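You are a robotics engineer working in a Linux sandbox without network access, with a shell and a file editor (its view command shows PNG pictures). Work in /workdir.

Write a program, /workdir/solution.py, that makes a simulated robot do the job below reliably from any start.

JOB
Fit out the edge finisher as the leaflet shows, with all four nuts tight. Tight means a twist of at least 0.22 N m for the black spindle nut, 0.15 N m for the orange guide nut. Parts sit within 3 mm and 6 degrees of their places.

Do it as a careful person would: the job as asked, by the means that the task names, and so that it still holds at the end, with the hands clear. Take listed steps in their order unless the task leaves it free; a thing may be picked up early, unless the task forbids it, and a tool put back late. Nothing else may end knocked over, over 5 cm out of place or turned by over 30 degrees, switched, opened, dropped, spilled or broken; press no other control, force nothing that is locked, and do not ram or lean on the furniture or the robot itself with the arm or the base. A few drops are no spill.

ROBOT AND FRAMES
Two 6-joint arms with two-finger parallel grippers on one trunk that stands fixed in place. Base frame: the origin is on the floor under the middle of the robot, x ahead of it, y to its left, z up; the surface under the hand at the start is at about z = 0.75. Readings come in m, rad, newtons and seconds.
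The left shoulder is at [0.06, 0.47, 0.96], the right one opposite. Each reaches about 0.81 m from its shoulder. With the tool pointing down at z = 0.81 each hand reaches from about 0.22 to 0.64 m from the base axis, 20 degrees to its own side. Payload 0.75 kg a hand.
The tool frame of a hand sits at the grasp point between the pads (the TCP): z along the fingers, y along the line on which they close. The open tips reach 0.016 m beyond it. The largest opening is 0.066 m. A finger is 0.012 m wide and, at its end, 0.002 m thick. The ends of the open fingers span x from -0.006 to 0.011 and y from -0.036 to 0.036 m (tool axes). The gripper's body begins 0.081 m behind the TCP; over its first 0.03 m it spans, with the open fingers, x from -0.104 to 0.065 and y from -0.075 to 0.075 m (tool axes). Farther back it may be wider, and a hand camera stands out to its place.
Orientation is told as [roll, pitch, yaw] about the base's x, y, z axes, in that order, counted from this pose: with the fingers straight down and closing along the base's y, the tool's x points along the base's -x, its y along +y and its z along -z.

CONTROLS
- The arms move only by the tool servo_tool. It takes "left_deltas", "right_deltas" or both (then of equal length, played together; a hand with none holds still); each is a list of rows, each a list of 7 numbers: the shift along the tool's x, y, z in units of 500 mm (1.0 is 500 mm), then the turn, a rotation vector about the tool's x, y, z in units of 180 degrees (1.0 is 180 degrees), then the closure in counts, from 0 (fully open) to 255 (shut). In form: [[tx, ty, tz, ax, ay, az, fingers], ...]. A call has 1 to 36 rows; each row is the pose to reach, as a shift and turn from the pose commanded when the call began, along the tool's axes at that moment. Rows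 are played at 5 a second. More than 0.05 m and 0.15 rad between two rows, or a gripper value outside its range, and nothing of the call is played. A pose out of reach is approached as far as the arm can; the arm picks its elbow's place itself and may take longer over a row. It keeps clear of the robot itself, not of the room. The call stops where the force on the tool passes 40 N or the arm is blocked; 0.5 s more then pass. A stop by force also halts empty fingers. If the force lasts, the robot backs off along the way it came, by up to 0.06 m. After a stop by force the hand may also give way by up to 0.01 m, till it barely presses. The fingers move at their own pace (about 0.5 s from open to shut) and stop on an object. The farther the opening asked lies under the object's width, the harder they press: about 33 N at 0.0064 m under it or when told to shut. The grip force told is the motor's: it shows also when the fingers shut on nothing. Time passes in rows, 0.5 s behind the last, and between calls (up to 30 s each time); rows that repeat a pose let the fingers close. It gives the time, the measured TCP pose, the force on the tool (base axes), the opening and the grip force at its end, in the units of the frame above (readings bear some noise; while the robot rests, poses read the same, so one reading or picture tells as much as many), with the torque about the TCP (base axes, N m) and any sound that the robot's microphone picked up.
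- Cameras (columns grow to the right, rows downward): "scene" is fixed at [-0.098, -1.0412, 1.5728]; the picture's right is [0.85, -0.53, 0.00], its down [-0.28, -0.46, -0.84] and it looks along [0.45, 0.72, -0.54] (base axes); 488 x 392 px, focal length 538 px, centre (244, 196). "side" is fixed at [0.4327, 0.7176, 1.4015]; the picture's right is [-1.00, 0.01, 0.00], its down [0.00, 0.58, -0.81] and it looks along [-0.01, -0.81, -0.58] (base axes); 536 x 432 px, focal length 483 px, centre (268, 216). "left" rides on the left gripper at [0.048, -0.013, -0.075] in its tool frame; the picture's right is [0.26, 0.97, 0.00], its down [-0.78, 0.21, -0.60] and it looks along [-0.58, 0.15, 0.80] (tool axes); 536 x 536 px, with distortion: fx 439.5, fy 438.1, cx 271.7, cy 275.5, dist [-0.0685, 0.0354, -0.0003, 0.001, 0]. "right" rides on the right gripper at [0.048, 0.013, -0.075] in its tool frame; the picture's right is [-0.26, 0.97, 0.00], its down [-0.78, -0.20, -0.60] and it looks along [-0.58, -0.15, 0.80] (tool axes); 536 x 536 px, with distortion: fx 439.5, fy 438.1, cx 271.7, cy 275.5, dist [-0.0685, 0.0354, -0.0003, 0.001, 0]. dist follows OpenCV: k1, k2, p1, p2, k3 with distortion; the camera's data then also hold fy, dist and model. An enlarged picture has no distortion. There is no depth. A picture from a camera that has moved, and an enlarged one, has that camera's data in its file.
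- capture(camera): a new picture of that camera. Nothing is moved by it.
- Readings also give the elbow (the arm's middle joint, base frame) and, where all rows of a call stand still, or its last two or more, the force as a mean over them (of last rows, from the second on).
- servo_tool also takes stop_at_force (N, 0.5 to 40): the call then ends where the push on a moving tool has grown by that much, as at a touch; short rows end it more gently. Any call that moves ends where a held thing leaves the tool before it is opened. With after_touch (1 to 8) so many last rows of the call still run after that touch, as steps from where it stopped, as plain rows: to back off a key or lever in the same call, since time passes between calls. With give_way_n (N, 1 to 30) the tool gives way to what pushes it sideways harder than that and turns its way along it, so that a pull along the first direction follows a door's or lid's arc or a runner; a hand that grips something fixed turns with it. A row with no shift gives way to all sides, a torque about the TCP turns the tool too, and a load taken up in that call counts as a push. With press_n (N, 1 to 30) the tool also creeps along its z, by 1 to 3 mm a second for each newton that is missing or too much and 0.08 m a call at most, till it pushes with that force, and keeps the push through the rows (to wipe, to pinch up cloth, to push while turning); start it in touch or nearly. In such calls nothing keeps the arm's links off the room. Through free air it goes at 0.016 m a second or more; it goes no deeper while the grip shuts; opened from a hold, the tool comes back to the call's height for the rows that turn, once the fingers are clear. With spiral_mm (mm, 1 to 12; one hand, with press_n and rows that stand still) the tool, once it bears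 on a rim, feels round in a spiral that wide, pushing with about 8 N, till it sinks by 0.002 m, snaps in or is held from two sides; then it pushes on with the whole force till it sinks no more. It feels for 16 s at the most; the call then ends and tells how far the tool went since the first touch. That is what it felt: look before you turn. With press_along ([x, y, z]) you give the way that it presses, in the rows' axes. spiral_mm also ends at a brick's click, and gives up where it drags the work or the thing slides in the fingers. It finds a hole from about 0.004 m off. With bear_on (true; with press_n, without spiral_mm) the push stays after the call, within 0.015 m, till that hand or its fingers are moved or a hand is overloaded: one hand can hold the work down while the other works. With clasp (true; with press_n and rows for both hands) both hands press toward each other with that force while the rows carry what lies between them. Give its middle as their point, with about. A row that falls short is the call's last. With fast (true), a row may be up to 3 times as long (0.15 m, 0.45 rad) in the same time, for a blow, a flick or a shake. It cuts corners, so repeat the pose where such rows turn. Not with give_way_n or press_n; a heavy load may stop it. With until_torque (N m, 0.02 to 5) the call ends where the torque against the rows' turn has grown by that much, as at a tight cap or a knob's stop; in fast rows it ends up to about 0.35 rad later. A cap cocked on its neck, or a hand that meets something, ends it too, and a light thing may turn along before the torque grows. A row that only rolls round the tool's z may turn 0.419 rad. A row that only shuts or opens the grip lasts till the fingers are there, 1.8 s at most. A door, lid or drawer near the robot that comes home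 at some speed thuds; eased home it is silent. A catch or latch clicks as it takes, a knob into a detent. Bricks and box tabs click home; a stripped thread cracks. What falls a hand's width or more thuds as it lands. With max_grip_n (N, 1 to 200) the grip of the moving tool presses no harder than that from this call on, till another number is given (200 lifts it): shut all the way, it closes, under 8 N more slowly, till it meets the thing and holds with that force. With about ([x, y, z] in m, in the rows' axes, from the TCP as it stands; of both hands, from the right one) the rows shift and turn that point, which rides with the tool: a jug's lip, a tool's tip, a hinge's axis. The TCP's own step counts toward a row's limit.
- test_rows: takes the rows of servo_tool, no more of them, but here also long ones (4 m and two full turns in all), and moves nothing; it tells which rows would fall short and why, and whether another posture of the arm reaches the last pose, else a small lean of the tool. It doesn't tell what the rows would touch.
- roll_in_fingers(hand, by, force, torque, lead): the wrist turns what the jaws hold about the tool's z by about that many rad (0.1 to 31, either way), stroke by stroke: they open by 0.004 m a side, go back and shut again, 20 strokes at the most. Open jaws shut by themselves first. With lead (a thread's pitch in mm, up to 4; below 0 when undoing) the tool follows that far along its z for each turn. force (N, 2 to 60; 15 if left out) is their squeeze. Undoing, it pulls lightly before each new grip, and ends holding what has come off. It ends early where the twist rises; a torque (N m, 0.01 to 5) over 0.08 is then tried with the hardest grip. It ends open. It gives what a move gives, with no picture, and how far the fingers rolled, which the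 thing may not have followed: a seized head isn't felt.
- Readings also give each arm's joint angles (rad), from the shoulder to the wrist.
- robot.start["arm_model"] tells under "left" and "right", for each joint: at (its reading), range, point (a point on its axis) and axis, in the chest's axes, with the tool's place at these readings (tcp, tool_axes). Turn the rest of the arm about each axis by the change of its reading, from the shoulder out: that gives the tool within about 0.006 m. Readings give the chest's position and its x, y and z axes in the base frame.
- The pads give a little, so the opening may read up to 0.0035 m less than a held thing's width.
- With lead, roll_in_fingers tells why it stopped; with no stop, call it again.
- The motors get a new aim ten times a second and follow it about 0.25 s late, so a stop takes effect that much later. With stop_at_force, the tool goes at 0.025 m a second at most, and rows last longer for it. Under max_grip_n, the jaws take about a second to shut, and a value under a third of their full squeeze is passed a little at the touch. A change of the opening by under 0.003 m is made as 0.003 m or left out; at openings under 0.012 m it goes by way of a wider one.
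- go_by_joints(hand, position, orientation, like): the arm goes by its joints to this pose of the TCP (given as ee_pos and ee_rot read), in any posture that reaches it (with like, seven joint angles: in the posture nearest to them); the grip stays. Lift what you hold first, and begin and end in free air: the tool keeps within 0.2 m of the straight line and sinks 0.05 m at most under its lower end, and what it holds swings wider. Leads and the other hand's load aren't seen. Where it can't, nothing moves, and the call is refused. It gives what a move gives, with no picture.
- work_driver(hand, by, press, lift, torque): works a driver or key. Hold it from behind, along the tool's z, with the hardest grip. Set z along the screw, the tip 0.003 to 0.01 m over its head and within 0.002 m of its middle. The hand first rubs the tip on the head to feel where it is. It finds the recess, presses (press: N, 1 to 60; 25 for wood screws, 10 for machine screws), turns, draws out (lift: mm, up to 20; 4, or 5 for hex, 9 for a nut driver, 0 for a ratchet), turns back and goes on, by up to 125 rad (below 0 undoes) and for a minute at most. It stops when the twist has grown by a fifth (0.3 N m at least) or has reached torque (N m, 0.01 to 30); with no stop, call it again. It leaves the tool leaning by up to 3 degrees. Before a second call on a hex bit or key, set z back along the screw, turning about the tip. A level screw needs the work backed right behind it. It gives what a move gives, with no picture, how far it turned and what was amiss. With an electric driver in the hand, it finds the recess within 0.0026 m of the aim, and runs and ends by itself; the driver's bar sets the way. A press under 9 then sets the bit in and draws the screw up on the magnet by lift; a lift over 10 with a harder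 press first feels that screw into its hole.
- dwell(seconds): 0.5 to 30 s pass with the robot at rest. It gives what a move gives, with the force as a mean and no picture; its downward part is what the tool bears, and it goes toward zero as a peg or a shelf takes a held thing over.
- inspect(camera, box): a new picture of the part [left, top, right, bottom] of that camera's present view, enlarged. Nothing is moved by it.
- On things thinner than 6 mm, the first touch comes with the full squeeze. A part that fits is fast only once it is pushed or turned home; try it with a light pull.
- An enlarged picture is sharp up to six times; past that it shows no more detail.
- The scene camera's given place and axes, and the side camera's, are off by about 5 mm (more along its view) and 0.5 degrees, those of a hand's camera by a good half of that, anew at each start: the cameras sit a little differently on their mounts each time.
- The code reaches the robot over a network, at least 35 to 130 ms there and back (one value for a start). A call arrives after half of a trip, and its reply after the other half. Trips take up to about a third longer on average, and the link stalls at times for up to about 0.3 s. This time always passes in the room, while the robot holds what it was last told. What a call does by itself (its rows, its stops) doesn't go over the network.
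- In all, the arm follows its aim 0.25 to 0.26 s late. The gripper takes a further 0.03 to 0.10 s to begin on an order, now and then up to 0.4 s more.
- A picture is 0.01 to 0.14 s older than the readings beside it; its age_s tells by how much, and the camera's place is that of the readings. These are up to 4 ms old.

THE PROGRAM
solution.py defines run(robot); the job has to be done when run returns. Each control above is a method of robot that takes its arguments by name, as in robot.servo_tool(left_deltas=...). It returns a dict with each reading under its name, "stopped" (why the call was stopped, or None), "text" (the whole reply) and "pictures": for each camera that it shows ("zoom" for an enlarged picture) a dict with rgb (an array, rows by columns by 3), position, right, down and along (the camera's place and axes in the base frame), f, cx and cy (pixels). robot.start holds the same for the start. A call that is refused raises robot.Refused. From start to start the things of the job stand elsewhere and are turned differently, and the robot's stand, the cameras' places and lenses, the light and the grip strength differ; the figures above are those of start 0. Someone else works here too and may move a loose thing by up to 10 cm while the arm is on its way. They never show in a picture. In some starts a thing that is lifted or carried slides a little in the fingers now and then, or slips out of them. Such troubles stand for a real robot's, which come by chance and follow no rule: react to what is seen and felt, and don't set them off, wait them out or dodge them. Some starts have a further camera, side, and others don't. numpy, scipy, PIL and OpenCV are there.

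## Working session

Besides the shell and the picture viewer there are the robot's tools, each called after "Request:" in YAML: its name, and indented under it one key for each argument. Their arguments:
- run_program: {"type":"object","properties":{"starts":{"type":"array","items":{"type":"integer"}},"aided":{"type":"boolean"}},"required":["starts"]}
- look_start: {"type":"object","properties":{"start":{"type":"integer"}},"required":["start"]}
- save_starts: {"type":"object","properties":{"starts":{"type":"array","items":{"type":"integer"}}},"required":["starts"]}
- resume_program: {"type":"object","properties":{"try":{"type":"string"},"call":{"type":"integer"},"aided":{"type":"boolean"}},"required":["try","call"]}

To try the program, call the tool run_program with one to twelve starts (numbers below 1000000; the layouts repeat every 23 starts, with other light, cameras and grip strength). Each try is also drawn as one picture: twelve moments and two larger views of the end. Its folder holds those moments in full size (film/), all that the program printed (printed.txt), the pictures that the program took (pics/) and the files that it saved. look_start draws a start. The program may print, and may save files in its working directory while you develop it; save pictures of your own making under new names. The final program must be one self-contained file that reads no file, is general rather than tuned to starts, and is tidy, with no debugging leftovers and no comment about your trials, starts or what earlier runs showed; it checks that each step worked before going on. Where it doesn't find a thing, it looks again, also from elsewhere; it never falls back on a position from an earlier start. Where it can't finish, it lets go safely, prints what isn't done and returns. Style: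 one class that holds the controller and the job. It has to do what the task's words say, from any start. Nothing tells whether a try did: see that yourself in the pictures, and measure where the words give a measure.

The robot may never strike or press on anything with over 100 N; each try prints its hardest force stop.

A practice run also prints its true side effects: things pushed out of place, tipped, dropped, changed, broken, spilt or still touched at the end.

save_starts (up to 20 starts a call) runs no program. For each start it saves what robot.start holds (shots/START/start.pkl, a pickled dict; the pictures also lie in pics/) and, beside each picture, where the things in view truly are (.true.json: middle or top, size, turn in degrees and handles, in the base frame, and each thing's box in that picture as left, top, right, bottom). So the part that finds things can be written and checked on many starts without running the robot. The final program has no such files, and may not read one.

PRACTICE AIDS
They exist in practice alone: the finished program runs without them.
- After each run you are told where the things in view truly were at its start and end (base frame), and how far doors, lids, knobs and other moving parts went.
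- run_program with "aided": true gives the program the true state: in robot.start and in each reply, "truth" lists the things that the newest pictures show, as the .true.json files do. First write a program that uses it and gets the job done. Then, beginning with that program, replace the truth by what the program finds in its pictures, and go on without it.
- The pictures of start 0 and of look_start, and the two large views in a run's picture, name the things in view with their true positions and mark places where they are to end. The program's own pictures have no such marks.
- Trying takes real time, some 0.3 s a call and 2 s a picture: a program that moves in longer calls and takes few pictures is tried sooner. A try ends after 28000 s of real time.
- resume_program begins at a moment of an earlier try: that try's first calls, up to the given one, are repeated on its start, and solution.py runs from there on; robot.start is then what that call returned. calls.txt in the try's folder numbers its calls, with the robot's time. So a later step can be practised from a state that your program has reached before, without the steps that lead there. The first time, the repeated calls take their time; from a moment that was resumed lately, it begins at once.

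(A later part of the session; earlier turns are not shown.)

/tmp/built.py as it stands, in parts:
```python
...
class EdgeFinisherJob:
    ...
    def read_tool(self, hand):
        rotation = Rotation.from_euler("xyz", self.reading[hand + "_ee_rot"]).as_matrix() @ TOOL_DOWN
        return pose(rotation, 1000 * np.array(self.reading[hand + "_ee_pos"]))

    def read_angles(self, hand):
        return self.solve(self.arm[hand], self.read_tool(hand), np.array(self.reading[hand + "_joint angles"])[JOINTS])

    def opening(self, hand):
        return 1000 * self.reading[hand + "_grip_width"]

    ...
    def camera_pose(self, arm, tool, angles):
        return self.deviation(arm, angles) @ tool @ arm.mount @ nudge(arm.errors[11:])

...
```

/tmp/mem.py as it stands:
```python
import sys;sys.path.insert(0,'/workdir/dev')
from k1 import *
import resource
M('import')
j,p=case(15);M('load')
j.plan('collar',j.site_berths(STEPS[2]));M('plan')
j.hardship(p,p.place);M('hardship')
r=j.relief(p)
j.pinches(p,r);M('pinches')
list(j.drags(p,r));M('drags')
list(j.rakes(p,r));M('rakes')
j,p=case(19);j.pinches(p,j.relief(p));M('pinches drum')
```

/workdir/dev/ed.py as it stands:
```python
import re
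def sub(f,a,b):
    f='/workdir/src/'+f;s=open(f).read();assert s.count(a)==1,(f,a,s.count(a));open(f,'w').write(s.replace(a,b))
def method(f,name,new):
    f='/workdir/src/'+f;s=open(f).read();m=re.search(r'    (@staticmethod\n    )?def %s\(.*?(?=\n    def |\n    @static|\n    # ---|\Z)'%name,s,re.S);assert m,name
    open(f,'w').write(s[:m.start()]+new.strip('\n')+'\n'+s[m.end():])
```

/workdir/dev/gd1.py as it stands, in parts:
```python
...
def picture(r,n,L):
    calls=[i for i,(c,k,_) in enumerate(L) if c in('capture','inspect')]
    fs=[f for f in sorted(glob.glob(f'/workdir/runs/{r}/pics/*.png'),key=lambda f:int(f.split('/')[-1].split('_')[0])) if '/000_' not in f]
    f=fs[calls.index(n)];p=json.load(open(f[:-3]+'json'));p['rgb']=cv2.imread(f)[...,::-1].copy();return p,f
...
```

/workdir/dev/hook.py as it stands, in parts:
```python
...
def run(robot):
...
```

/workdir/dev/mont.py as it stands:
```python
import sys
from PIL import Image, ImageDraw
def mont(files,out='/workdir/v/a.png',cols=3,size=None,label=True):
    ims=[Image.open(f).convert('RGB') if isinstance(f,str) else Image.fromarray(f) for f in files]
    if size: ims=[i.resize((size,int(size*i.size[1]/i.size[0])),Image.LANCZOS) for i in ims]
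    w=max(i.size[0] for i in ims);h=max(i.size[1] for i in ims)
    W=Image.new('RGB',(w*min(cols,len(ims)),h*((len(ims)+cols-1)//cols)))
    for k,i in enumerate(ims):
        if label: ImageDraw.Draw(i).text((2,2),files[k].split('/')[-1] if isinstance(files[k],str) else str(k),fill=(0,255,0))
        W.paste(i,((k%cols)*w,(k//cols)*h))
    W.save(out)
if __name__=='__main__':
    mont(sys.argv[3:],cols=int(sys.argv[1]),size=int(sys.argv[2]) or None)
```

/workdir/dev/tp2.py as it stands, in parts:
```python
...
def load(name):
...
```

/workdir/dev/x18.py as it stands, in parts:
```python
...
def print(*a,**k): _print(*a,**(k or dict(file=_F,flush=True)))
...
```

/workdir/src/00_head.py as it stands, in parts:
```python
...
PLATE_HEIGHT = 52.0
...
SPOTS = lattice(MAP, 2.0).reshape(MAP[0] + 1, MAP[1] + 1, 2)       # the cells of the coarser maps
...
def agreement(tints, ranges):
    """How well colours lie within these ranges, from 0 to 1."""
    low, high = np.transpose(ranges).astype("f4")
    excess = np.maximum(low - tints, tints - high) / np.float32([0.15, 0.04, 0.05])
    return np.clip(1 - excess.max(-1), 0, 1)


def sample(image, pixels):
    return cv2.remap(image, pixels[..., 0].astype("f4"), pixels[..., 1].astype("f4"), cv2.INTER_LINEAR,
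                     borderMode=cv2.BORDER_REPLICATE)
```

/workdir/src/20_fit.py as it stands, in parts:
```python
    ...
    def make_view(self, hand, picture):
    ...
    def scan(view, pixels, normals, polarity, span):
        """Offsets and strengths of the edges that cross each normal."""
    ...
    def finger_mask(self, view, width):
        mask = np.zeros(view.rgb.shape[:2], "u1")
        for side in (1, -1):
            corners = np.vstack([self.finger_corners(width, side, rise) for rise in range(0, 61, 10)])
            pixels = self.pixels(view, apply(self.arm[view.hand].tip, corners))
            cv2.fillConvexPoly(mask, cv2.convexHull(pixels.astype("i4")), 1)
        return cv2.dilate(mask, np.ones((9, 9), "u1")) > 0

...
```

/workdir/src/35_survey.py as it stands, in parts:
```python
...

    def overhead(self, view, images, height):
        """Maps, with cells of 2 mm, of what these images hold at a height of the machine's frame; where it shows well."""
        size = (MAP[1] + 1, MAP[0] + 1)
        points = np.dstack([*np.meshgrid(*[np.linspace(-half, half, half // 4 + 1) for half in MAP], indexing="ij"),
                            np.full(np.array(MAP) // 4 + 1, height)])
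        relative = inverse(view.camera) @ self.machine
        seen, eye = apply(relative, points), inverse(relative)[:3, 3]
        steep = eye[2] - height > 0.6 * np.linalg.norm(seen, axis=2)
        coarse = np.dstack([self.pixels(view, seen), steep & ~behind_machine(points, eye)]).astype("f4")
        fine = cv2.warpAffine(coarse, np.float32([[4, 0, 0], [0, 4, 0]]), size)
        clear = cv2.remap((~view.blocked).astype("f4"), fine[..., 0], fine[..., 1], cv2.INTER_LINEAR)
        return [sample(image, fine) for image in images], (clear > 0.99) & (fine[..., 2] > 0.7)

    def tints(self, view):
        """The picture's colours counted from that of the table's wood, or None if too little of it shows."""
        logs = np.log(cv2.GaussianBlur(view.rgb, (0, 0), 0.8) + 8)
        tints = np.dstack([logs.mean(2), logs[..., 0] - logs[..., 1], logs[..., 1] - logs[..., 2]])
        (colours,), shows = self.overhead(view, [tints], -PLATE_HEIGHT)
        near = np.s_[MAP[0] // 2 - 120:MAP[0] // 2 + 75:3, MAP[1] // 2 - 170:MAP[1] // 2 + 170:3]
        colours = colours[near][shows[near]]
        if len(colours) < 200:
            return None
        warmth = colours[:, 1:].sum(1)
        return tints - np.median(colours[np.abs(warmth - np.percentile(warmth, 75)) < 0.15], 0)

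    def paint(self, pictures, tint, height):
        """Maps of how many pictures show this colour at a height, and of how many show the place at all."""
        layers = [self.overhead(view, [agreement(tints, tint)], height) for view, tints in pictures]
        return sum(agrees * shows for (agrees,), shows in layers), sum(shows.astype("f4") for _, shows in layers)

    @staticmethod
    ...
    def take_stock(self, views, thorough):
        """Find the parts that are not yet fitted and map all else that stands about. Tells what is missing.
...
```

```bash
cd /workdir; cat src/20_fit.py | sed -n 1,175p
```

```text
    # -------------------------------------------------------------------------------------- pictures

    @staticmethod
    def given_pose(picture):
        axes = np.array([picture["right"], picture["down"], picture["along"]], float).T
        return pose(Rotation.from_matrix(axes).as_matrix(), 1000 * np.array(picture["position"]))

    def look(self, hand, point=None, radius=0.0):
        """Let the hand come to rest and take a picture with its camera; given a point, one enlarged round that."""
        self.call("dwell", seconds=0.5)
        if point is None:
            return self.make_view(hand, self.call("capture", camera=hand)["pictures"][hand])
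        plain = SimpleNamespace(picture=self.robot.start["pictures"][hand])
        size = plain.picture["rgb"].shape[0]
        point = apply(self.arm[hand].tip @ inverse(self.tip_pose(hand)), point)
        half = int(np.clip(plain.picture["f"] * radius / point[2], size / 10, size / 2))
        left, top = np.clip(self.pixels(plain, point) - half, 0, size - 2 * half).astype(int).tolist()
        reply = self.call("inspect", camera=hand, box=[left, top, left + 2 * half, top + 2 * half])
        return self.make_view(hand, reply["pictures"]["zoom"])

    def make_view(self, hand, picture):
        rgb = picture["rgb"].astype("f4")
        red, green, blue = cv2.split(rgb)
        pale = 0.7 * blue + 0.3 * green - 0.6 * np.maximum(red - blue, 0)
        lifted = 16 * np.sqrt(rgb + 6)
        grey = lifted.mean(2, keepdims=True)
        channels = cv2.GaussianBlur(np.dstack([pale, 0.58 * grey + 1.2 * (lifted - grey)]), (0, 0), 0.7)
        view = SimpleNamespace(picture=picture, rgb=rgb, channels=channels, hand=hand,
                               tool=self.read_tool(hand), angles=self.read_angles(hand))
        view.camera = self.camera_pose(self.arm[hand], view.tool, view.angles)
        view.blocked = self.finger_mask(view, self.opening(hand))
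        return view

    @staticmethod
    def pixels(view, points):
        """Where points, given in the camera's frame, lie in the picture."""
        picture = view.picture
        flat = points[..., :2] / np.maximum(points[..., 2:], 1.0)
        if "dist" in picture:
            k1, k2, p1, p2, k3 = picture["dist"]
            x, y = flat[..., 0], flat[..., 1]
            r2 = np.minimum(x * x + y * y, 1.5)
            gain = 1 + r2 * (k1 + r2 * (k2 + r2 * k3))
            flat = np.stack([x * gain + 2 * p1 * x * y + p2 * (r2 + 2 * x * x),
                             y * gain + 2 * p2 * x * y + p1 * (r2 + 2 * y * y)], -1)
        return flat * (picture["f"], picture.get("fy", picture["f"])) + (picture["cx"] - 0.5, picture["cy"] - 0.5)

    @staticmethod
    def in_sight(view, points, pixels):
        height, width = view.blocked.shape
        inside = (points[..., 2] > 15) & (pixels.min(-1) > 3) & (pixels[..., 0] < width - 4) & (pixels[..., 1] < height - 4)
        at = np.where(inside[..., None], pixels, 0).astype(int)
        return inside & ~view.blocked[at[..., 1], at[..., 0]]

    def project_edges(self, view, relative, points, tangents):
        """Edge points in the camera's frame, their pixels and their outward normals in the picture."""
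        seen = apply(relative, points)
        pixels = self.pixels(view, seen)
        step = self.pixels(view, apply(relative, points + 0.1 * tangents)) - pixels
        step /= np.linalg.norm(step, axis=1)[:, None] + 1e-12
        return seen, pixels, np.stack([-step[:, 1], step[:, 0]], 1)

    @staticmethod
    def scan(view, pixels, normals, polarity, span):
        """Offsets and strengths of the edges that cross each normal."""
        offsets = np.arange(-span - 1, span + 1.1, 0.5)
        line = pixels[:, None] + offsets[None, :, None] * normals[:, None]
        across = normals[:, None, ::-1] * (1, -1)
        profile = sum(sample(view.channels, line + k * across) for k in (-1, 0, 1)) / 3
        drop = profile[:, :-2] - profile[:, 2:]
        slope = np.where(polarity[:, None] == 0, np.linalg.norm(drop[..., 1:], axis=2), drop[..., 0] * polarity[:, None])
        before, here, after = slope[:, :-2], slope[:, 1:-1], slope[:, 2:]
        peak = (here > before) & (here >= after) & (here > 2.5)
        fine = 0.25 * (before - after) / np.minimum(before - 2 * here + after, -1e-6)
        return offsets[2:-2] + np.where(peak, fine, 0), np.where(peak, here / (np.abs(here) + 10), 0)

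    @staticmethod
    def contrasts(view, grain):
        """Products of the picture's slopes at this grain, from which the contrast across any direction follows."""
        smooth = cv2.GaussianBlur(view.channels[..., 1:], (0, 0), grain)
        across, down = (cv2.Sobel(smooth, cv2.CV_32F, *order) * (grain / 4) for order in ((1, 0), (0, 1)))
        return np.dstack([(across * across).sum(2), 2 * (across * down).sum(2), (down * down).sum(2)])

    def seek(self, view, contrasts, edges, guess, shifts):
        """Score shifts of a thing, given in its own axes, by the contrast across its edges."""
        points, tangents, _ = edges(inverse(guess)[:3, 3])
        seen, _, normals = self.project_edges(view, guess, points, tangents)
        seen = seen + (shifts @ guess[:3, :3].T)[:, None]
        pixels = self.pixels(view, seen)
        squares = np.stack([normals[:, 0] ** 2, normals[:, 0] * normals[:, 1], normals[:, 1] ** 2], 1)
        contrast = np.sqrt(np.maximum((sample(contrasts, pixels) * squares).sum(2), 0))
        return np.where(self.in_sight(view, seen, pixels), contrast / (contrast + 12), 0.15).mean(1)

    def fit_edges(self, view, edges, guess, spread, span, start=None):
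        """Fit a thing's pose in the camera's frame to the picture.

        edges(eye) gives its edge points as seen from a place in its own frame; spread is the doubt in
        the guess, as six deviations or as a covariance, in its own axes.
        """
        prior = np.diag(1 / np.square(spread)) if np.ndim(spread) == 1 else np.linalg.inv(spread)
        fit = SimpleNamespace(pose=guess if start is None else start, support=0.0, share=0.0, information=0 * prior)
        for limit in [s for s in (30, 16, 9, 5) if s <= span] + [3, 2.5]:
            blur = 0.42 * limit if limit > 5 else 0.27 * limit
            points, tangents, polarity = edges(inverse(fit.pose)[:3, 3])
            seen, pixels, normals = self.project_edges(view, fit.pose, points, tangents)
            use = self.in_sight(view, seen, pixels)
            if use.sum() < 8:
                fit.support = fit.share = 0.0
                break
            points, pixels, normals = points[use], pixels[use], normals[use]
            offsets, strengths = self.scan(view, pixels, normals, polarity[use], limit)
            for _ in range(4):
                seen = apply(fit.pose, points)
                now = self.pixels(view, seen)
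                gaps = offsets - ((now - pixels) * normals).sum(1)[:, None]
                votes = strengths * np.exp(-0.5 * (gaps / blur) ** 2)
                total = votes.sum(1)
                weights, residuals = total / (total + 0.08), (votes * gaps).sum(1) / (total + 1e-9)
                rate = np.stack([((self.pixels(view, seen + 0.01 * axis) - now) * normals).sum(1) / 0.01
                                 for axis in fit.pose[:3, :3].T], 1)
                rate = np.hstack([rate, np.cross(points, rate)])
                fit.information = rate.T @ (rate * weights[:, None]) / blur ** 2
                pull = rate.T @ (weights * residuals) / blur ** 2 - prior @ difference(guess, fit.pose)
                fit.pose = fit.pose @ nudge(np.linalg.solve(fit.information + prior, pull))
            fit.support, fit.share = weights.sum(), weights.mean()
        return fit

    # --------------------------------------------------------------------------------------- fingers

    @staticmethod
    def finger_corners(width, side, rise):
        """The inner and outer corners of a finger's cross-section, this far above its end."""
        inner, outer = side * (width / 2 + 0.098 * rise), side * (width / 2 + 2.2 + 0.426 * rise)
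        return np.array([[4.9 + 0.357 * rise, inner, -rise], [-4.9 - 0.357 * rise, inner, -rise],
                         [-4.9 - 0.205 * rise, outer, -rise], [4.9 + 0.205 * rise, outer, -rise]])

    def finger_mask(self, view, width):
        mask = np.zeros(view.rgb.shape[:2], "u1")
        for side in (1, -1):
            corners = np.vstack([self.finger_corners(width, side, rise) for rise in range(0, 61, 10)])
            pixels = self.pixels(view, apply(self.arm[view.hand].tip, corners))
            cv2.fillConvexPoly(mask, cv2.convexHull(pixels.astype("i4")), 1)
        return cv2.dilate(mask, np.ones((9, 9), "u1")) > 0

    def finger_edges(self, width):
        edges = []
        for side in (1, -1):
            end, low, high = (self.finger_corners(width, side, rise) for rise in (0, 30, 45))
            for a, b, count in ((end[0], end[1], 6), (end[1], high[1], 24), (low[3], end[3], 24)):
                edges.append((segment(*(a, b)[::side], count), 0))
        return gather(edges)

    def find_fingers(self, hand):
        """Learn from their outlines where the fingers are in front of the camera."""
        arm = self.arm[hand]
        view = self.look(hand)
        view.blocked[:] = False
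        edges = self.finger_edges(self.opening(hand))
        guess = inverse(arm.mount) @ pose(None, TIP)
        dark = cv2.GaussianBlur(np.log(view.rgb.max(2) + 10), (0, 0), 1.5)
        shifts = np.stack(np.meshgrid(*[np.arange(-8, 8.1, 1.0)] * 3), -1).reshape(-1, 3)
        seen, _, normals = self.project_edges(view, guess, *edges[:2])
        pixels = self.pixels(view, seen + shifts[:, None])
        contrast = np.clip(sample(dark, pixels + 5 * normals) - sample(dark, pixels - 5 * normals), -0.5, 0.8).mean(1)
        fit = self.fit_edges(view, lambda eye: edges, guess, [4, 4, 4, 0.005, 0.005, 0.005], 9,
                             shifted(guess, shifts[contrast.argmax()]))
        if fit.share > 0.6:
            arm.tip = fit.pose
        return fit.share > 0.6

    # --------------------------------------------------------------------------------------- machine

    def machine_edges(self, eye):
        """The edges of the machine that show from this place in its frame."""
        x, y = PLATE
```

```bash
cd /workdir; grep -n "\.rgb\|\.channels\|self.scan\|self.contrasts" src/*.py | cut -c1-170; sed -n 175,351p src/20_fit.py
```

```text
src/20_fit.py:69:        profile = sum(sample(view.channels, line + k * across) for k in (-1, 0, 1)) / 3
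src/20_fit.py:80:        smooth = cv2.GaussianBlur(view.channels[..., 1:], (0, 0), grain)
src/20_fit.py:111:            offsets, strengths = self.scan(view, pixels, normals, polarity[use], limit)
src/20_fit.py:138:        mask = np.zeros(view.rgb.shape[:2], "u1")
src/20_fit.py:160:        dark = cv2.GaussianBlur(np.log(view.rgb.max(2) + 10), (0, 0), 1.5)
src/20_fit.py:227:        red, green, blue = cv2.split(sample(view.rgb, pixels) + 1)
src/20_fit.py:266:        smooth = cv2.GaussianBlur(view.channels[..., 0], (0, 0), 3)
src/30_parts.py:65:        contrasts, starts = self.contrasts(view, 0.7 * step * scale), []
src/35_survey.py:36:        logs = np.log(cv2.GaussianBlur(view.rgb, (0, 0), 0.8) + 8)
        x, y = PLATE
        corners = [(x, -y, 0), (x, y, 0), (-x, y, 0), (-x, -y, 0)]
        groups = [[(segment(corners[i], corners[(i + 1) % 4], 40 if i % 2 else 60), 1) for i in range(4)]]
        solids = [None]
        for px, py, radius, height in POSTS.values():
            foot, first, _, second = cylinder_outline(eye, (px, py), radius - 0.1, 0, height - 1, 4)
            groups.append([(foot, -1), (first, 0), (second, 0)])
            solids.append(((px, py), radius + 2, 0, height + 1))
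        *centre, radius, height = ROUND_SOCKET
        groups.append([(edge, -1) for edge in cylinder_outline(eye, centre, radius, 0, height, 18)])
        solids.append((centre, radius + 2, 0, height + 1))
        *centre, half, height = SQUARE_SOCKET
        groups.append([(edge, -1) for edge in box_outline(eye, centre, half, 0, height, 4)[0]])
        solids.append((centre, 1.3 * half + 2, 0, height + 1))
        points, tangents, polarity = gather(sum(groups, []))
        owner = np.concatenate([np.full(sum(len(e[0]) for e, _ in group), i) for i, group in enumerate(groups)])
        shows = np.ones(len(points), bool)
        for i, solid in enumerate(solids):
            if solid:
                shows &= (owner == i) | ~hidden(points, eye, *solid)
        shows &= ~self.behind_parts(points, eye, self.fitted + self.parts_in_hand())
        return points[shows], tangents[shows], polarity[shows]

    def behind_parts(self, points, eye, parts):
        covered = np.zeros(len(points), bool)
        for part in parts:
            for centre, radius, low, high in self.cylinders(part.kind, part.place):
                covered |= hidden(points, eye, centre, radius + 2, low - 1, high + 1)
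        return covered

    def parts_in_hand(self):
        return [SimpleNamespace(kind=arm.held.kind, place=inverse(self.machine) @ self.tip_pose(hand) @ arm.held.pose)
                for hand, arm in self.arm.items() if arm.held]

    @staticmethod
    def cylinders(kind, place):
        """Upright cylinders that together cover a part."""
        radius, height = PARTS[kind][:2]
        if toppled(place):
            top = summit(kind, place)
            return [(top[:2], np.hypot(radius, height / 2), top[2] - 2 * radius, top[2])]
        spots = np.linspace(-1, 1, 15) * (GUIDE_HALF_LENGTH - 6) if kind == "guide" else [0]
        radius *= {"guide": 1.15, "wax": 1.35}.get(kind, 1)
        return [(apply(place, (x, 0, 0))[:2], radius, place[2, 3], place[2, 3] + height) for x in spots]

    def spot_machine(self, view):
        """Places where the picture shows a plain pale plate of the machine's size, the likeliest first."""
        cell = 4.0
        xs, ys = np.arange(150, 800, cell), np.arange(-450, 450, cell)
        grid = np.stack([*np.meshgrid(xs, ys, indexing="ij"), np.full((len(xs), len(ys)), TABLE + PLATE_HEIGHT)], -1)
        seen = apply(inverse(view.camera), grid)
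        pixels = self.pixels(view, seen)
        red, green, blue = cv2.split(sample(view.rgb, pixels) + 1)
        lit = self.in_sight(view, seen, pixels) & (green > 60)
        if lit.sum() < 2000:
            return
        wood = np.percentile((blue / red)[lit], 15)
        pale = lit * ((blue / red > 1.38 * wood) & (red / green > 0.85)) - 0.7 * (lit & (blue / red < 1.2 * wood))
        a, b = np.meshgrid(*[np.arange(-45, 46) * cell] * 2, indexing="ij")
        yaws, scores = np.radians(np.arange(-30, 31, 3)), []
        for yaw in yaws:
            margin = np.maximum(np.abs(a * np.cos(yaw) + b * np.sin(yaw)) - PLATE[0],
                                np.abs(b * np.cos(yaw) - a * np.sin(yaw)) - PLATE[1])
            inside, band = margin < 0, (margin >= 0) & (margin < 24)
            kernel = inside / inside.sum() - band / band.sum()
            scores.append(cv2.filter2D(pale, -1, kernel, borderType=cv2.BORDER_CONSTANT))
        scores = np.where(grid[..., 0] < REACH + 30, scores, -np.inf)
        for _ in range(3):
            k, i, j = np.unravel_index(scores.argmax(), scores.shape)
            scores[:, np.linalg.norm(grid - grid[i, j], axis=2) < 60] = -np.inf
            yield pose(turn(UP * yaws[k]), grid[i, j])

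    def find_machine(self):
        """Look down from one place after another until the machine's edges fit a picture."""
        for x, y, yaw in ((360, 130, -0.2), (340, 20, 0.0), (430, 250, -0.9), (430, 60, -1.2)):
            for hand, arm in self.arm.items():
                self.follow(hand, [pose(attitude(arm.side * yaw, -0.3), (x, arm.side * y, LOOKOUT_HEIGHT))])
                self.find_fingers(hand)
                view = self.look(hand)
                self.park(hand)
                for guess in self.spot_machine(view):
                    fit = self.search_machine(view, guess)
                    if fit.share > 0.7 and fit.support > 130:
                        found = view.camera @ fit.pose
                        self.machine = pose(turn(UP * heading(found[:, 0])), [*found[:2, 3], TABLE + PLATE_HEIGHT])
                        return
        raise Setback("the machine is not to be seen")

    def search_machine(self, view, machine):
        """Fit the machine in a picture whose camera pose is still some degrees in doubt."""
        guess = inverse(view.camera) @ machine
        smooth = cv2.GaussianBlur(view.channels[..., 0], (0, 0), 3)
        slopes = np.dstack([cv2.Sobel(smooth, cv2.CV_32F, *order) / 8 for order in ((1, 0), (0, 1))])
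        points, tangents, polarity = self.machine_edges(inverse(guess)[:3, 3])
        tilts = np.stack(np.meshgrid(*[np.arange(-0.2, 0.201, 0.01)] * 2, [0]), -1).reshape(-1, 3)
        tilts = Rotation.from_rotvec(tilts).as_matrix()
        starts = []
        for roll in np.arange(-0.15, 0.151, 0.03):
            rolled = pose(turn(UP * roll)) @ guess
            seen, _, normals = self.project_edges(view, rolled, points, tangents)
            seen = seen @ tilts.transpose(0, 2, 1)
            pixels = self.pixels(view, seen)
            drop = -(sample(slopes, pixels) * normals).sum(2) * polarity
            score = (np.tanh(drop / 4) * self.in_sight(view, seen, pixels)).sum(1)
            starts.append((score.max(), pose(tilts[score.argmax()]) @ rolled))
        starts.sort(key=lambda start: -start[0])
        fits = [self.fit_edges(view, self.machine_edges, guess, [50, 50, 50, 0.1, 0.1, 0.1], 16, start)
                for _, start in starts[:5]]
        return max(fits, key=lambda fit: fit.support)

    def calibrate(self):
        """Fit the arms' errors and the machine's place to all pictures of the machine so far."""
        arm_spread = np.r_[[2.0] * 3, [0.012] * 2, 0.02, 0.02, 0.02, 0.04, 0.04, 0.05, [3.0] * 3, [0.007] * 3]
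        prior = 1 / np.r_[arm_spread, arm_spread, 50, 50, 0.5, 0.2] ** 2
        floor = np.diag(np.r_[[0.3] * 3, [0.001] * 3] ** 2)
        for _ in range(3):
            values = np.r_[self.arm["left"].errors, self.arm["right"].errors,
                           0, 0, self.machine[2, 3] - TABLE - PLATE_HEIGHT, 0]
            normal, pull = np.diag(prior), -prior * values
            for sighting in self.sightings:
                arm = self.arm[sighting.hand]
                camera = self.camera_pose(arm, sighting.tool, sighting.angles)
                _, axes, points = self.forward(arm, sighting.angles)
                centre, rotation = self.machine[:3, 3], self.machine[:3, :3]
                turns = [(axis, points[0]) for axis in np.eye(3)[:2]] + list(zip(axes, points))
                rates = [np.r_[axis, 0, 0, 0] for axis in np.eye(3)]
                rates += [np.r_[np.cross(axis, centre - point), axis] for axis, point in turns]
                rates += [np.r_[axis, 0, 0, 0] for axis in camera[:3, :3].T]
                rates += [np.r_[np.cross(axis, centre - camera[:3, 3]), axis] for axis in camera[:3, :3].T]
                rate = np.zeros((len(prior), 6))
                first = 17 * HANDS.index(sighting.hand)
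                rate[first:first + 17], rate[34:] = rates, -np.eye(6)[[0, 1, 2, 5]]
                rate = np.hstack([rate[:, :3] @ rotation, rate[:, 3:] @ rotation]).T
                error = -difference(self.machine, camera @ sighting.fit.pose)
                weight = np.linalg.inv(np.linalg.inv(sighting.fit.information + 1e-6 * np.eye(6)) + floor)
                sighting.misfit = error @ weight @ error
                weight /= 1 + sighting.misfit / 40 if sighting.weighed else 1
                normal += rate.T @ weight @ rate
                pull += rate.T @ weight @ error
            step = np.linalg.solve(normal, pull)
            self.arm["left"].errors += step[:17]
            self.arm["right"].errors += step[17:34]
            self.machine = pose(turn(UP * step[37]) @ self.machine[:3, :3], self.machine[:3, 3] + step[34:37])
        for sighting in self.sightings:
            sighting.weighed = True

    def note_sighting(self, view, fit):
        self.sightings.append(SimpleNamespace(hand=view.hand, tool=view.tool, angles=view.angles, fit=fit, weighed=False))
        self.calibrate()
        view.camera = self.camera_pose(self.arm[view.hand], view.tool, view.angles)

    def viewpoint(self, hand, target, yaw, lean, height):
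        """The fingers' pose at this height from which the camera has the target ahead of their ends."""
        camera = pose(attitude(yaw, lean)) @ inverse(self.arm[hand].tip)
        ray = camera[:3, :3] @ (0, -0.2, 1)
        position = np.asarray(target) + ray * (height + camera[2, 3] - target[2]) / ray[2] - camera[:3, 3]
        return pose(attitude(yaw, lean), position)

    def learn_arm(self, hand):
        """Look at the machine from several postures to learn where the hand truly is."""
        arm = self.arm[hand]
        fingers_found, good = False, 0
        for yaw, lean, height in ((0.5, 0.0, 1010), (0.0, 0.0, 1000), (1.1, 0.1, 1000), (1.65, 0.15, 980), (0.8, -0.2, 975),
                                  (0.4, 0.35, 945), (-0.45, 0.15, 980), (0.75, 0.15, 950), (1.2, 0.35, 960)):
            self.follow(hand, [self.viewpoint(hand, self.machine[:3, 3], -arm.side * yaw, lean, height)])
            fingers_found = fingers_found or self.find_fingers(hand)
            view = self.look(hand)
            if good < 2:
                fit = self.search_machine(view, self.machine)
            else:
                fit = self.fit_edges(view, self.machine_edges, inverse(view.camera) @ self.machine, [8, 8, 8, 0.03, 0.03, 0.03], 16)
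            if fit.share > 0.6 and fit.support > 70:
                self.note_sighting(view, fit)
                good += 1
        self.park(hand)
        if good < 4 or not fingers_found:
            raise Setback(f"the {hand} hand's camera does not make out the machine and the fingers")
```

```bash
cd /workdir; sed -n 1,45p src/10_arm.py
```

```text
class EdgeFinisherJob:
    """The controller of both arms and the job that they do."""

    def __init__(self, robot):
        self.robot = robot
        self.reading = robot.start
        self.arm = {hand: self.describe_arm(hand) for hand in HANDS}
        self.machine = None
        self.sightings = []            # pictures of the machine, for the calibration
        self.fitted = []               # the parts that are on the machine
        self.loose = []                # the parts that lie about
        self.rescues = 0
        self.clutter = np.full(np.multiply(MAP, 2) + 1, -PLATE_HEIGHT, "f4")     # the height of other things

    # ------------------------------------------------------------------------------------ kinematics

    def describe_arm(self, hand):
        model = self.robot.start["arm_model"][hand]
        chest = 1000 * np.array(self.robot.start["chest position"])
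        axes = np.array(model["axis"])[JOINTS]
        points = 1000 * np.array(model["point"])[JOINTS] + chest
        tool = pose(Rotation.from_matrix(np.array(model["tool_axes"]).T).as_matrix(),
                    1000 * np.array(model["tcp"]) + chest)
        mount = inverse(self.read_tool(hand)) @ self.given_pose(self.robot.start["pictures"][hand])
        arm = SimpleNamespace(
            axes=axes / np.linalg.norm(axes, axis=1)[:, None], points=points, tool=tool,
            at=np.array(model["at"])[JOINTS], limits=np.array(model["range"])[JOINTS], shoulder=points[1],
            side=1 if hand == "left" else -1, mount=mount, tip=inverse(mount) @ pose(None, TIP),
            errors=np.zeros(17), lead=np.zeros(6), reviews=0, closure=0, held=None, parked=False, troubles=[])
        arm.aim = self.aim_for(arm, arm.at, arm.lead)
        return arm

    @staticmethod
    def forward(arm, angles):
        """The tool's pose as the motors tell it, and the joints' axes and points on them."""
        moved, axes, points = np.eye(4), np.empty((6, 3)), np.empty((6, 3))
        for i in range(6):
            axes[i], points[i] = moved[:3, :3] @ arm.axes[i], apply(moved, arm.points[i])
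            rotation = turn(arm.axes[i] * (angles[i] - arm.at[i]))
            moved = moved @ pose(rotation, arm.points[i] - rotation @ arm.points[i])
        return moved @ arm.tool, axes, points

    def jacobian(self, arm, angles):
        tool, axes, points = self.forward(arm, angles)
        return tool, np.vstack([np.cross(axes, tool[:3, 3] - points).T, axes.T])
```

```bash
cd /workdir/dev; cat > e_tmp.py <<'EOF'
from ed import *
method('20_fit.py','make_view','''    def make_view(self, hand, picture):
        view = SimpleNamespace(picture=picture, rgb=picture["rgb"], hand=hand, tool=self.read_tool(hand), angles=self.read_angles(hand))
        view.camera = self.camera_pose(self.arm[hand], view.tool, view.angles)
        view.blocked = self.finger_mask(view, self.opening(hand))
        return view

    @staticmethod
    def channels(view):
        """What edges are sought in: the picture's paleness, and three channels that stress its colours."""
        rgb = view.rgb.astype("f4")
        red, green, blue = cv2.split(rgb)
        pale = 0.7 * blue + 0.3 * green - 0.6 * np.maximum(red - blue, 0)
        colours = cv2.transform(16 * np.sqrt(rgb + 6), 1.2 * np.eye(3) - 0.62 / 3)
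        return cv2.GaussianBlur(cv2.merge([pale, *cv2.split(colours)]), (0, 0), 0.7)
''')
sub('20_fit.py','def scan(view, pixels','def scan(channels, pixels')
sub('20_fit.py','sample(view.channels, line','sample(channels, line')
sub('20_fit.py','''    @staticmethod
    def contrasts(view, grain):''','''    def contrasts(self, view, grain):''')
sub('20_fit.py','''        smooth = cv2.GaussianBlur(view.channels[..., 1:], (0, 0), grain)
''','''        smooth = cv2.GaussianBlur(self.channels(view), (0, 0), grain)
''')
sub('20_fit.py','''        return np.dstack([(across * across).sum(2), 2 * (across * down).sum(2), (down * down).sum(2)])
''','''        return cv2.merge([cv2.transform(product, np.array([[0.0, 1, 1, 1]])) for product in (across * across, 2 * across * down, down * down)])
''')
sub('20_fit.py','''        for limit in [s for s in (30, 16, 9, 5)''','''        channels = self.channels(view)
        for limit in [s for s in (30, 16, 9, 5)''')
sub('20_fit.py','self.scan(view, ','self.scan(channels, ')
sub('20_fit.py','view.rgb.max(2) + 10)','view.rgb.max(2) + 10.0)')
sub('20_fit.py','sample(view.rgb, pixels) + 1','sample(view.rgb.astype("f4"), pixels) + 1')
sub('20_fit.py','view.channels[..., 0]','self.channels(view)[..., 0]')
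sub('35_survey.py','cv2.GaussianBlur(view.rgb, (0, 0), 0.8)','cv2.GaussianBlur(view.rgb.astype("f4"), (0, 0), 0.8)')
sub('35_survey.py','''        return tints - np.median(colours[np.abs(warmth - np.percentile(warmth, 75)) < 0.15], 0)''','''        return (tints - np.median(colours[np.abs(warmth - np.percentile(warmth, 75)) < 0.15], 0)).astype("f2")''')
sub('35_survey.py','''        layers = [self.overhead(view, [agreement(tints, tint)], height) for view, tints in pictures]
        return sum(agrees * shows for (agrees,), shows in layers), sum(shows.astype("f4") for _, shows in layers)
''','''        counts = np.zeros((2, *SPOTS.shape[:2]), "f4")
        for view, tints in pictures:
            agrees, shows = self.overhead(view, agreement(tints, tint), height)
            counts += agrees * shows, shows
        return counts
''')
sub('35_survey.py','def overhead(self, view, images, height):','def overhead(self, view, image, height):')
sub('35_survey.py','"""Maps, with cells of 2 mm, of what these images hold at a height of the machine\'s frame; where it shows well."""','"""Maps, with cells of 2 mm, of what this image holds at a height of the machine\'s frame, and of where that shows well."""')
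sub('35_survey.py','return [sample(image, fine) for image in images], (','return sample(image, fine), (')
sub('35_survey.py','(colours,), shows = self.overhead(view, [tints], -PLATE_HEIGHT)','colours, shows = self.overhead(view, tints, -PLATE_HEIGHT)')
sub('00_head.py','''    low, high = np.transpose(ranges).astype("f4")
    excess = np.maximum(low - tints, tints - high) / np.float32([0.15, 0.04, 0.05])
    return np.clip(1 - excess.max(-1), 0, 1)
''','''    excess = [np.maximum(low - tint, tint - high) / softness
              for tint, (low, high), softness in zip(cv2.split(tints.astype("f4")), ranges, (0.15, 0.04, 0.05))]
    return np.clip(1 - np.max(excess, 0), 0, 1)
''')
EOF
python3 e_tmp.py; python3 mem.py; cat > prof.py <<'EOF'
from tp2 import *
import cProfile,pstats
j,vs,T,parts=load('056_start4');del vs[14:];j.fitted=[];j.lying=lambda *a:[]
cProfile.run('j.take_stock(vs,False)','/tmp/p');pstats.Stats('/tmp/p').sort_stats('tottime').print_stats(9)
print([(p.kind,p.place[:2,3].round(1).tolist(),round(float(p.score),2)) for p in j.loose])
EOF
python3 prof.py | cut -c1-700 | tail -14
```

```text
python anon 4 file 7 peak 12 MB
imports anon 40 file 43 peak 87 MB
42 views anon 96 file 48 peak 144 MB
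14 views anon 68 file 48 peak 144 MB
stock 24s anon 145 file 52 peak 230 MB
no views anon 145 file 52 peak 198 MB
loaded anon 145 file 52 peak 198 MB
plan 0s anon 145 file 53 peak 199 MB
pinches 0s anon 145 file 53 peak 199 MB
drags 1s anon 146 file 53 peak 199 MB
rakes 11s anon 146 file 53 peak 199 MB

   ncalls  tottime  percall  cumtime  percall filename:lineno(function)
    52162    3.235    0.000    3.235    0.000 {method 'reduce' of 'numpy.ufunc' objects}
      252    2.093    0.008    2.093    0.008 {filter2D}
      579    1.424    0.002    1.424    0.002 {GaussianBlur}
      151    1.279    0.008    5.710    0.038 /tmp/built.py:642(contrasts)
      867    1.236    0.001    1.236    0.001 {transform}
     1052    1.176    0.001    1.176    0.001 {split}
       63    1.078    0.017    5.698    0.090 /tmp/built.py:1052(likeness)
      414    1.053    0.003    3.737    0.009 /tmp/built.py:590(channels)
    15893    0.891    0.000    1.041    0.000 /tmp/built.py:599(pixels)


[('guide', [-189.4, -139.3], 2.75), ('collar', [-106.4, -159.2], 2.74), ('collar', [48.7, -192.8], 2.72), ('collar', [-152.6, 222.5], 2.66), ('black nut', [-110.2, -280.1], 2.65), ('orange nut', [-136.6, -81.9], 2.65), ('collar', [-222.6, 305.9], 2.63), ('orange nut', [-90.3, 217.8], 2.61), ('wax', [171.7, -227.3], 2.48), ('jar', [-164.8, 177.3], 2.38), ('burnisher', [-108.9, 8.4], 2.19)]
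```

```bash
cd /workdir; grep -B9 -A12 "does not sit well" runs/061_start74/o.txt | cut -c1-210; echo; grep -B4 -A7 "torque grew" runs/061_start80/o.txt | cut -c1-210; echo; grep -B3 -A12 "held thing left" runs/061_start72/o.txt | head -22 | cut -c1-210
```

```text
#87    follow off move [ 1.1 -0.5  7.7] q2 0.44
#106    follow off move [ 4.5 10.1 -3.2] q2 0.52
#109    follow off move [ 0.5 -0.1  6.9] q2 0.46
#111 STOCK missing [] [] weakest [('burnisher', 2.29), ('felt', 2.39), ('wax', 2.43)]
SAVED mid.pkl at call 111
#111 PLAN jar left lean 0.10 z 21.3 from [-121.  253.] yaw -0.52 w 51 c 0.2 to [ 58. 103.   0.] yaw -0.52 c 0.1 
#116    locate d [ 0.3 -1.4 -0.2] [-0. -0.  0.] share 0.62 at [-121.6  251.2  -52.2] tilt [-0.  0.] w 51.1 ([0.375, 0.312, 0.77], 62.0, 0)
#122    see_hold d [ 0.8 -0.3 -0.5] [-0.1 -0.2  0. ] share 0.73 at [-122.   250.4  -29.1] tilt [ 0.2 -0.3] w 32.5 ([0.374, 0.312, 0.794], 62.0, 0)
#128    see_hold d [-6.8 -0.8 -6. ] [-0.6  5.4 -0. ] share 0.42 at [ 51.2 106.   16.2] tilt [ 5.4 -2.6] w 32.5 ([0.553, 0.163, 0.834], 64.0, 2)
Setback: the jar does not sit well in the fingers.
#133    see_hold d [-1.  -1.1 -6.9] [ 0.7 -7.5 -0. ] share 0.43 at [-200.   -32.1  -37.9] tilt [-4.2  6.4] w 32.5 ([0.296, 0.029, 0.777], 34.0, 2)
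#141    settle [-1.3  1.2 -3.7] in 8 overtravel [ 0.2  0.6 -1.5] [ -4.    9.3 -15.7]
#141    sink left 12.7 in 0 F [5.0, -9.0, 18.0] [-196.5  -33.   -40.1]
#141    let go at [-196.5  -33.   -40.1] tilt [-1.   2.4] F [5.0, -9.0, 18.0]
#150    gauge d [-11.   -3.5   2.9] [-0. -1. -0.] share 0.41 at [ 51.1 112.1   2.9] tilt [-0.3  0.9] w 50.8 ([0.296, 0.035, 0.77], 35.0, 0)
#152    gauge d [-2.1 -1.1 -1.8] [ 0.2  0.1 -0. ] share 0.12 at [ 56.4 104.6  13.2] tilt [-0.1 -0.1] w 50.8 ([0.296, 0.035, 0.77], 35.0, 0)
#172    follow off move [0.4 0.5 6.3] q2 0.45
#191    follow off move [ 6.2 12.4 -3.7] q2 0.45
#196 STOCK missing [] [] weakest [('burnisher', 2.31), ('felt', 2.41), ('wax', 2.43)]
#196 PLAN jar left lean 0.10 z 21.3 from [-200.  -24.] yaw -1.05 w 51 c 0.1 to [ 58. 103.   0.] yaw -1.22 c 0.6 
#201    locate d [ 1.5 -0.9  1.2] [-0.2 -0.4  0. ] share 0.61 at [-199.8  -26.1  -50.8] tilt [0.  0.4] w 50.8 ([0.296, 0.035, 0.77], 35.0, 0)
#210    see_hold d [0.9 0.7 1.4] [ 0.1 -0.4  0. ] share 0.76 at [-199.1  -25.9  -27.4] tilt [0.  0.2] w 32.5 ([0.296, 0.035, 0.794], 35.0, 0)

#746    see_hold d [0.1 0.1 0.2] [-0.  0.  0.] share 0.69 at [12.5 50.3 83.3] tilt [-0.1  0.1] w 32.1 ([0.457, 0.16, 0.893], 62.0, 0)
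#748    sight [-0.27 -0.17  0.05] [-0.02 -0.01  0.04]
#754    sink left 0.6 in 2 F [-7.0, 5.0, -0.0] [12.  49.9 70.1]
#756    see_hold d [ 0.2 -0.   0.1] [-0.   0.1  0. ] share 0.68 at [12.2 49.7 70.3] tilt [ 0.5 -0.4] w 32.1 ([0.457, 0.16, 0.88], 63.0, 0)
#757    !! stopped in row 19 (left hand): the torque grew by the amount asked; the commanded pose is now the measured one None
#757       start_thread Tz 0.09 T [0.47, 0.51, -0.1] F [3.0, -3.0, 2.0] yaw -2.39 w 32.1
#757    let go at [12.2 49.7 68.9] tilt [-0.3  0.3] F [3.0, -3.0, 2.0]
#759 STROKES left lean 0.0 [ 1.73 -3.07]
#768    gauge d [-0.4 -0.1 -0.1] [-0.2  0.  -0. ] share 0.78 at [11.9 50.2 68.8] tilt [0.1 0.1] w 46.1 ([0.457, 0.16, 0.879], -34.0, 0)
#771       stroke Tz -0.06 T [0.28, 0.15, 0.06] F [10.0, -8.0, 0.0] yaw -3.07 w 32.5
#776    gauge d [ 0.1 -0.2  0.3] [-0.1  0.  -0. ] share 0.77 at [12.1 49.8 68. ] tilt [0.1 0.1] w 46.6 ([0.457, 0.16, 0.877], 51.0, 0)
#779       stroke Tz -0.03 T [-0.13, -0.15, 0.03] F [3.0, -3.0, -0.0] yaw -3.07 w 32.5

#661 PLAN collar left lean 0.10 z 2.8 from [-154. -118.] yaw -1.05 w 50 c 0.1 to [ 12. -50.  71.] yaw -0.87 c 0.2 
#667    locate d [ 1.1 -0.   0.3] [ 0.  -0.1  0. ] share 0.63 at [-153.9 -119.2  -51.7] tilt [-0.1  0.1] w 50.5 ([0.291, -0.009, 0.754], 33.0, 0)
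#675    see_hold d [-0.   0.4  1.3] [0.  0.1 0. ] share 0.79 at [-153.3 -119.1  -26.2] tilt [ 0.1 -0.2] w 30.8 ([0.292, -0.009, 0.779], 33.0, 0)
#676    !! stopped in row 5 (left hand): the held thing left the tool; the commanded pose is now the measured one None
Setback: the left arm did not get where it was sent (stopped in row 5 (left hand): the held thing left the tool; the commanded pose is now the measured one).
#683    gauge d [-2.9 -0.3 -3.2] [0. 0. 0.] share 0.12 at [ 10.2 -48.   67.8] tilt [-0. -0.] w 8.0 ([0.457, 0.06, 0.806], 162.0, 0)
#685    gauge d [ 3.9 -0.   0. ] [ 0. -0. -0.] share 0.12 at [ 14.7 -53.   86. ] tilt [-0.1 -0. ] w 8.0 ([0.457, 0.06, 0.806], 162.0, 0)
#687    gauge d [-0.9  3.3 -0.1] [-0.  -0.1  0. ] share 0.12 at [ 14.2 -47.2 100.9] tilt [-0.   0.1] w 8.0 ([0.457, 0.06, 0.806], 162.0, 0)
#726    follow off move [ 4.8 11.1 -4. ] q2 0.49
#731 STOCK missing [] [] weakest [('orange nut', 2.3), ('black nut', 2.46), ('orange nut', 2.53)]
#731 PLAN collar left lean 0.10 z 2.8 from [-166. -129.] yaw -1.75 w 50 c 0.3 to [ 12. -50.  71.] yaw -0.87 c 0.2 
#736    locate d [1.1 0.7 0.3] [ 0.1 -0.1  0. ] share 0.64 at [-165.7 -130.7  -51.7] tilt [-0.1  0.2] w 50.2 ([0.279, -0.02, 0.754], 39.0, 0)
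#744    see_hold d [-0.6  1.   1.6] [ 0.1  0.3 -0. ] share 0.73 at [-164.1 -130.3  -25.9] tilt [-0.1 -0.5] w 30.4 ([0.281, -0.021, 0.78], 38.0, 0)
#750    see_hold d [-0.5 -0.3 -2.7] [-0.  -0.2  0. ] share 0.70 at [ 10.8 -49.6  99.8] tilt [0.2 0.1] w 30.4 ([0.456, 0.061, 0.906], 89.0, 0)
#752    sight [ 0.09 -0.25 -0.04] [-0.    0.01  0.02]
#762    sink left 0.5 in 5 F [2.0, -3.0, 1.0] [ 11.9 -50.3  87.5]
#764    see_hold d [ 0.1  0.1 -0.4] [-0.1  0.   0. ] share 0.66 at [ 12.1 -50.2  87.1] tilt [0.1 0.2] w 30.0 ([0.457, 0.06, 0.806], 162.0, 0)
```

```bash
cd /workdir; grep -h "see_hold" runs/0{51,55,61}*/o.txt | awk '{for(i=1;i<=NF;i++) if($i=="share") print $(i+1)}' | sort -n | awk '{a[NR]=$1} END{print NR, a[1],a[2],a[3],a[5],a[10],a[20],a[50],a[int(NR/2)]}'; grep -H "see_hold" runs/0{51,55,61}*/o.txt | grep -E "share 0\.([0-4]|5[0-2])" | cut -c6-190; python3 dev/mont.py 3 450 runs/061_start74/o_0122.jpg runs/061_start74/o_0128.jpg runs/061_start74/o_0133.jpg
```

```text
1622 0.29 0.38 0.42 0.45 0.52 0.55 0.61 0.80
051_start27/o.txt:#475    see_hold d [ 2.6  0.8 -0.2] [ 1.1  8.7 -0. ] share 0.45 at [-180.8  201.5  -29.6] tilt [0.6 8.4] w 49.1 ([0.265, 0.209, 0.772], -11.0, 0)
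051_start34/o.txt:#357    see_hold d [ 0.7  0.6 -0.7] [ 0.7 -0.6  0. ] share 0.52 at [13.3 50.3 81.4] tilt [-0.8 -0.2] w 40.3 ([0.457, 0.161, 0.905], -22.0, 1)
051_start34/o.txt:#372    see_hold d [-0.6 -0.5 -0.3] [-0.4  0.7 -0. ] share 0.52 at [12.4 48.5 66.4] tilt [-0.1 -0.3] w 40.3 ([0.456, 0.159, 0.89], -22.0, 1)
051_start42/o.txt:#1438    see_hold d [-1.9  0.   0.1] [0.5 9.8 0. ] share 0.38 at [-58.9 -94.3  18.5] tilt [6.7 6.6] w 23.8 ([0.486, -0.084, 0.829], -166.0, 15)
055_start67/o.txt:#444    see_hold d [ 0.1 -0.1  0.2] [ 0.   0.1 -0. ] share 0.51 at [12.1 50.3 81. ] tilt [-0.  -0.2] w 39.9 ([0.506, 0.111, 0.906], 170.0, 0)
061_start72/o.txt:#389    see_hold d [ 0.5  0.4 -0.3] [ 0.3  0.6 -0. ] share 0.52 at [13.1 49.6 83.4] tilt [ 0.7 -0.7] w 40.3 ([0.457, 0.16, 0.908], -66.0, 1)
061_start73/o.txt:#305    see_hold d [ 0.4  0.5 -1. ] [0.8 0.1 0. ] share 0.51 at [12.5 50.4 79.6] tilt [-0.1 -0.7] w 40.0 ([0.456, 0.061, 0.904], 171.0, 1)
061_start74/o.txt:#128    see_hold d [-6.8 -0.8 -6. ] [-0.6  5.4 -0. ] share 0.42 at [ 51.2 106.   16.2] tilt [ 5.4 -2.6] w 32.5 ([0.553, 0.163, 0.834], 64.0, 2)
061_start74/o.txt:#133    see_hold d [-1.  -1.1 -6.9] [ 0.7 -7.5 -0. ] share 0.43 at [-200.   -32.1  -37.9] tilt [-4.2  6.4] w 32.5 ([0.296, 0.029, 0.777], 34.0, 2)
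061_start79/o.txt:#686    see_hold d [-6.7 -0.9 -1.6] [-5.5 10.9 -0. ] share 0.29 at [ 10.4 -52.5  90.3] tilt [3.7 9.9] w 30.4 ([0.507, -0.09, 0.891], -157.0, 14)
```

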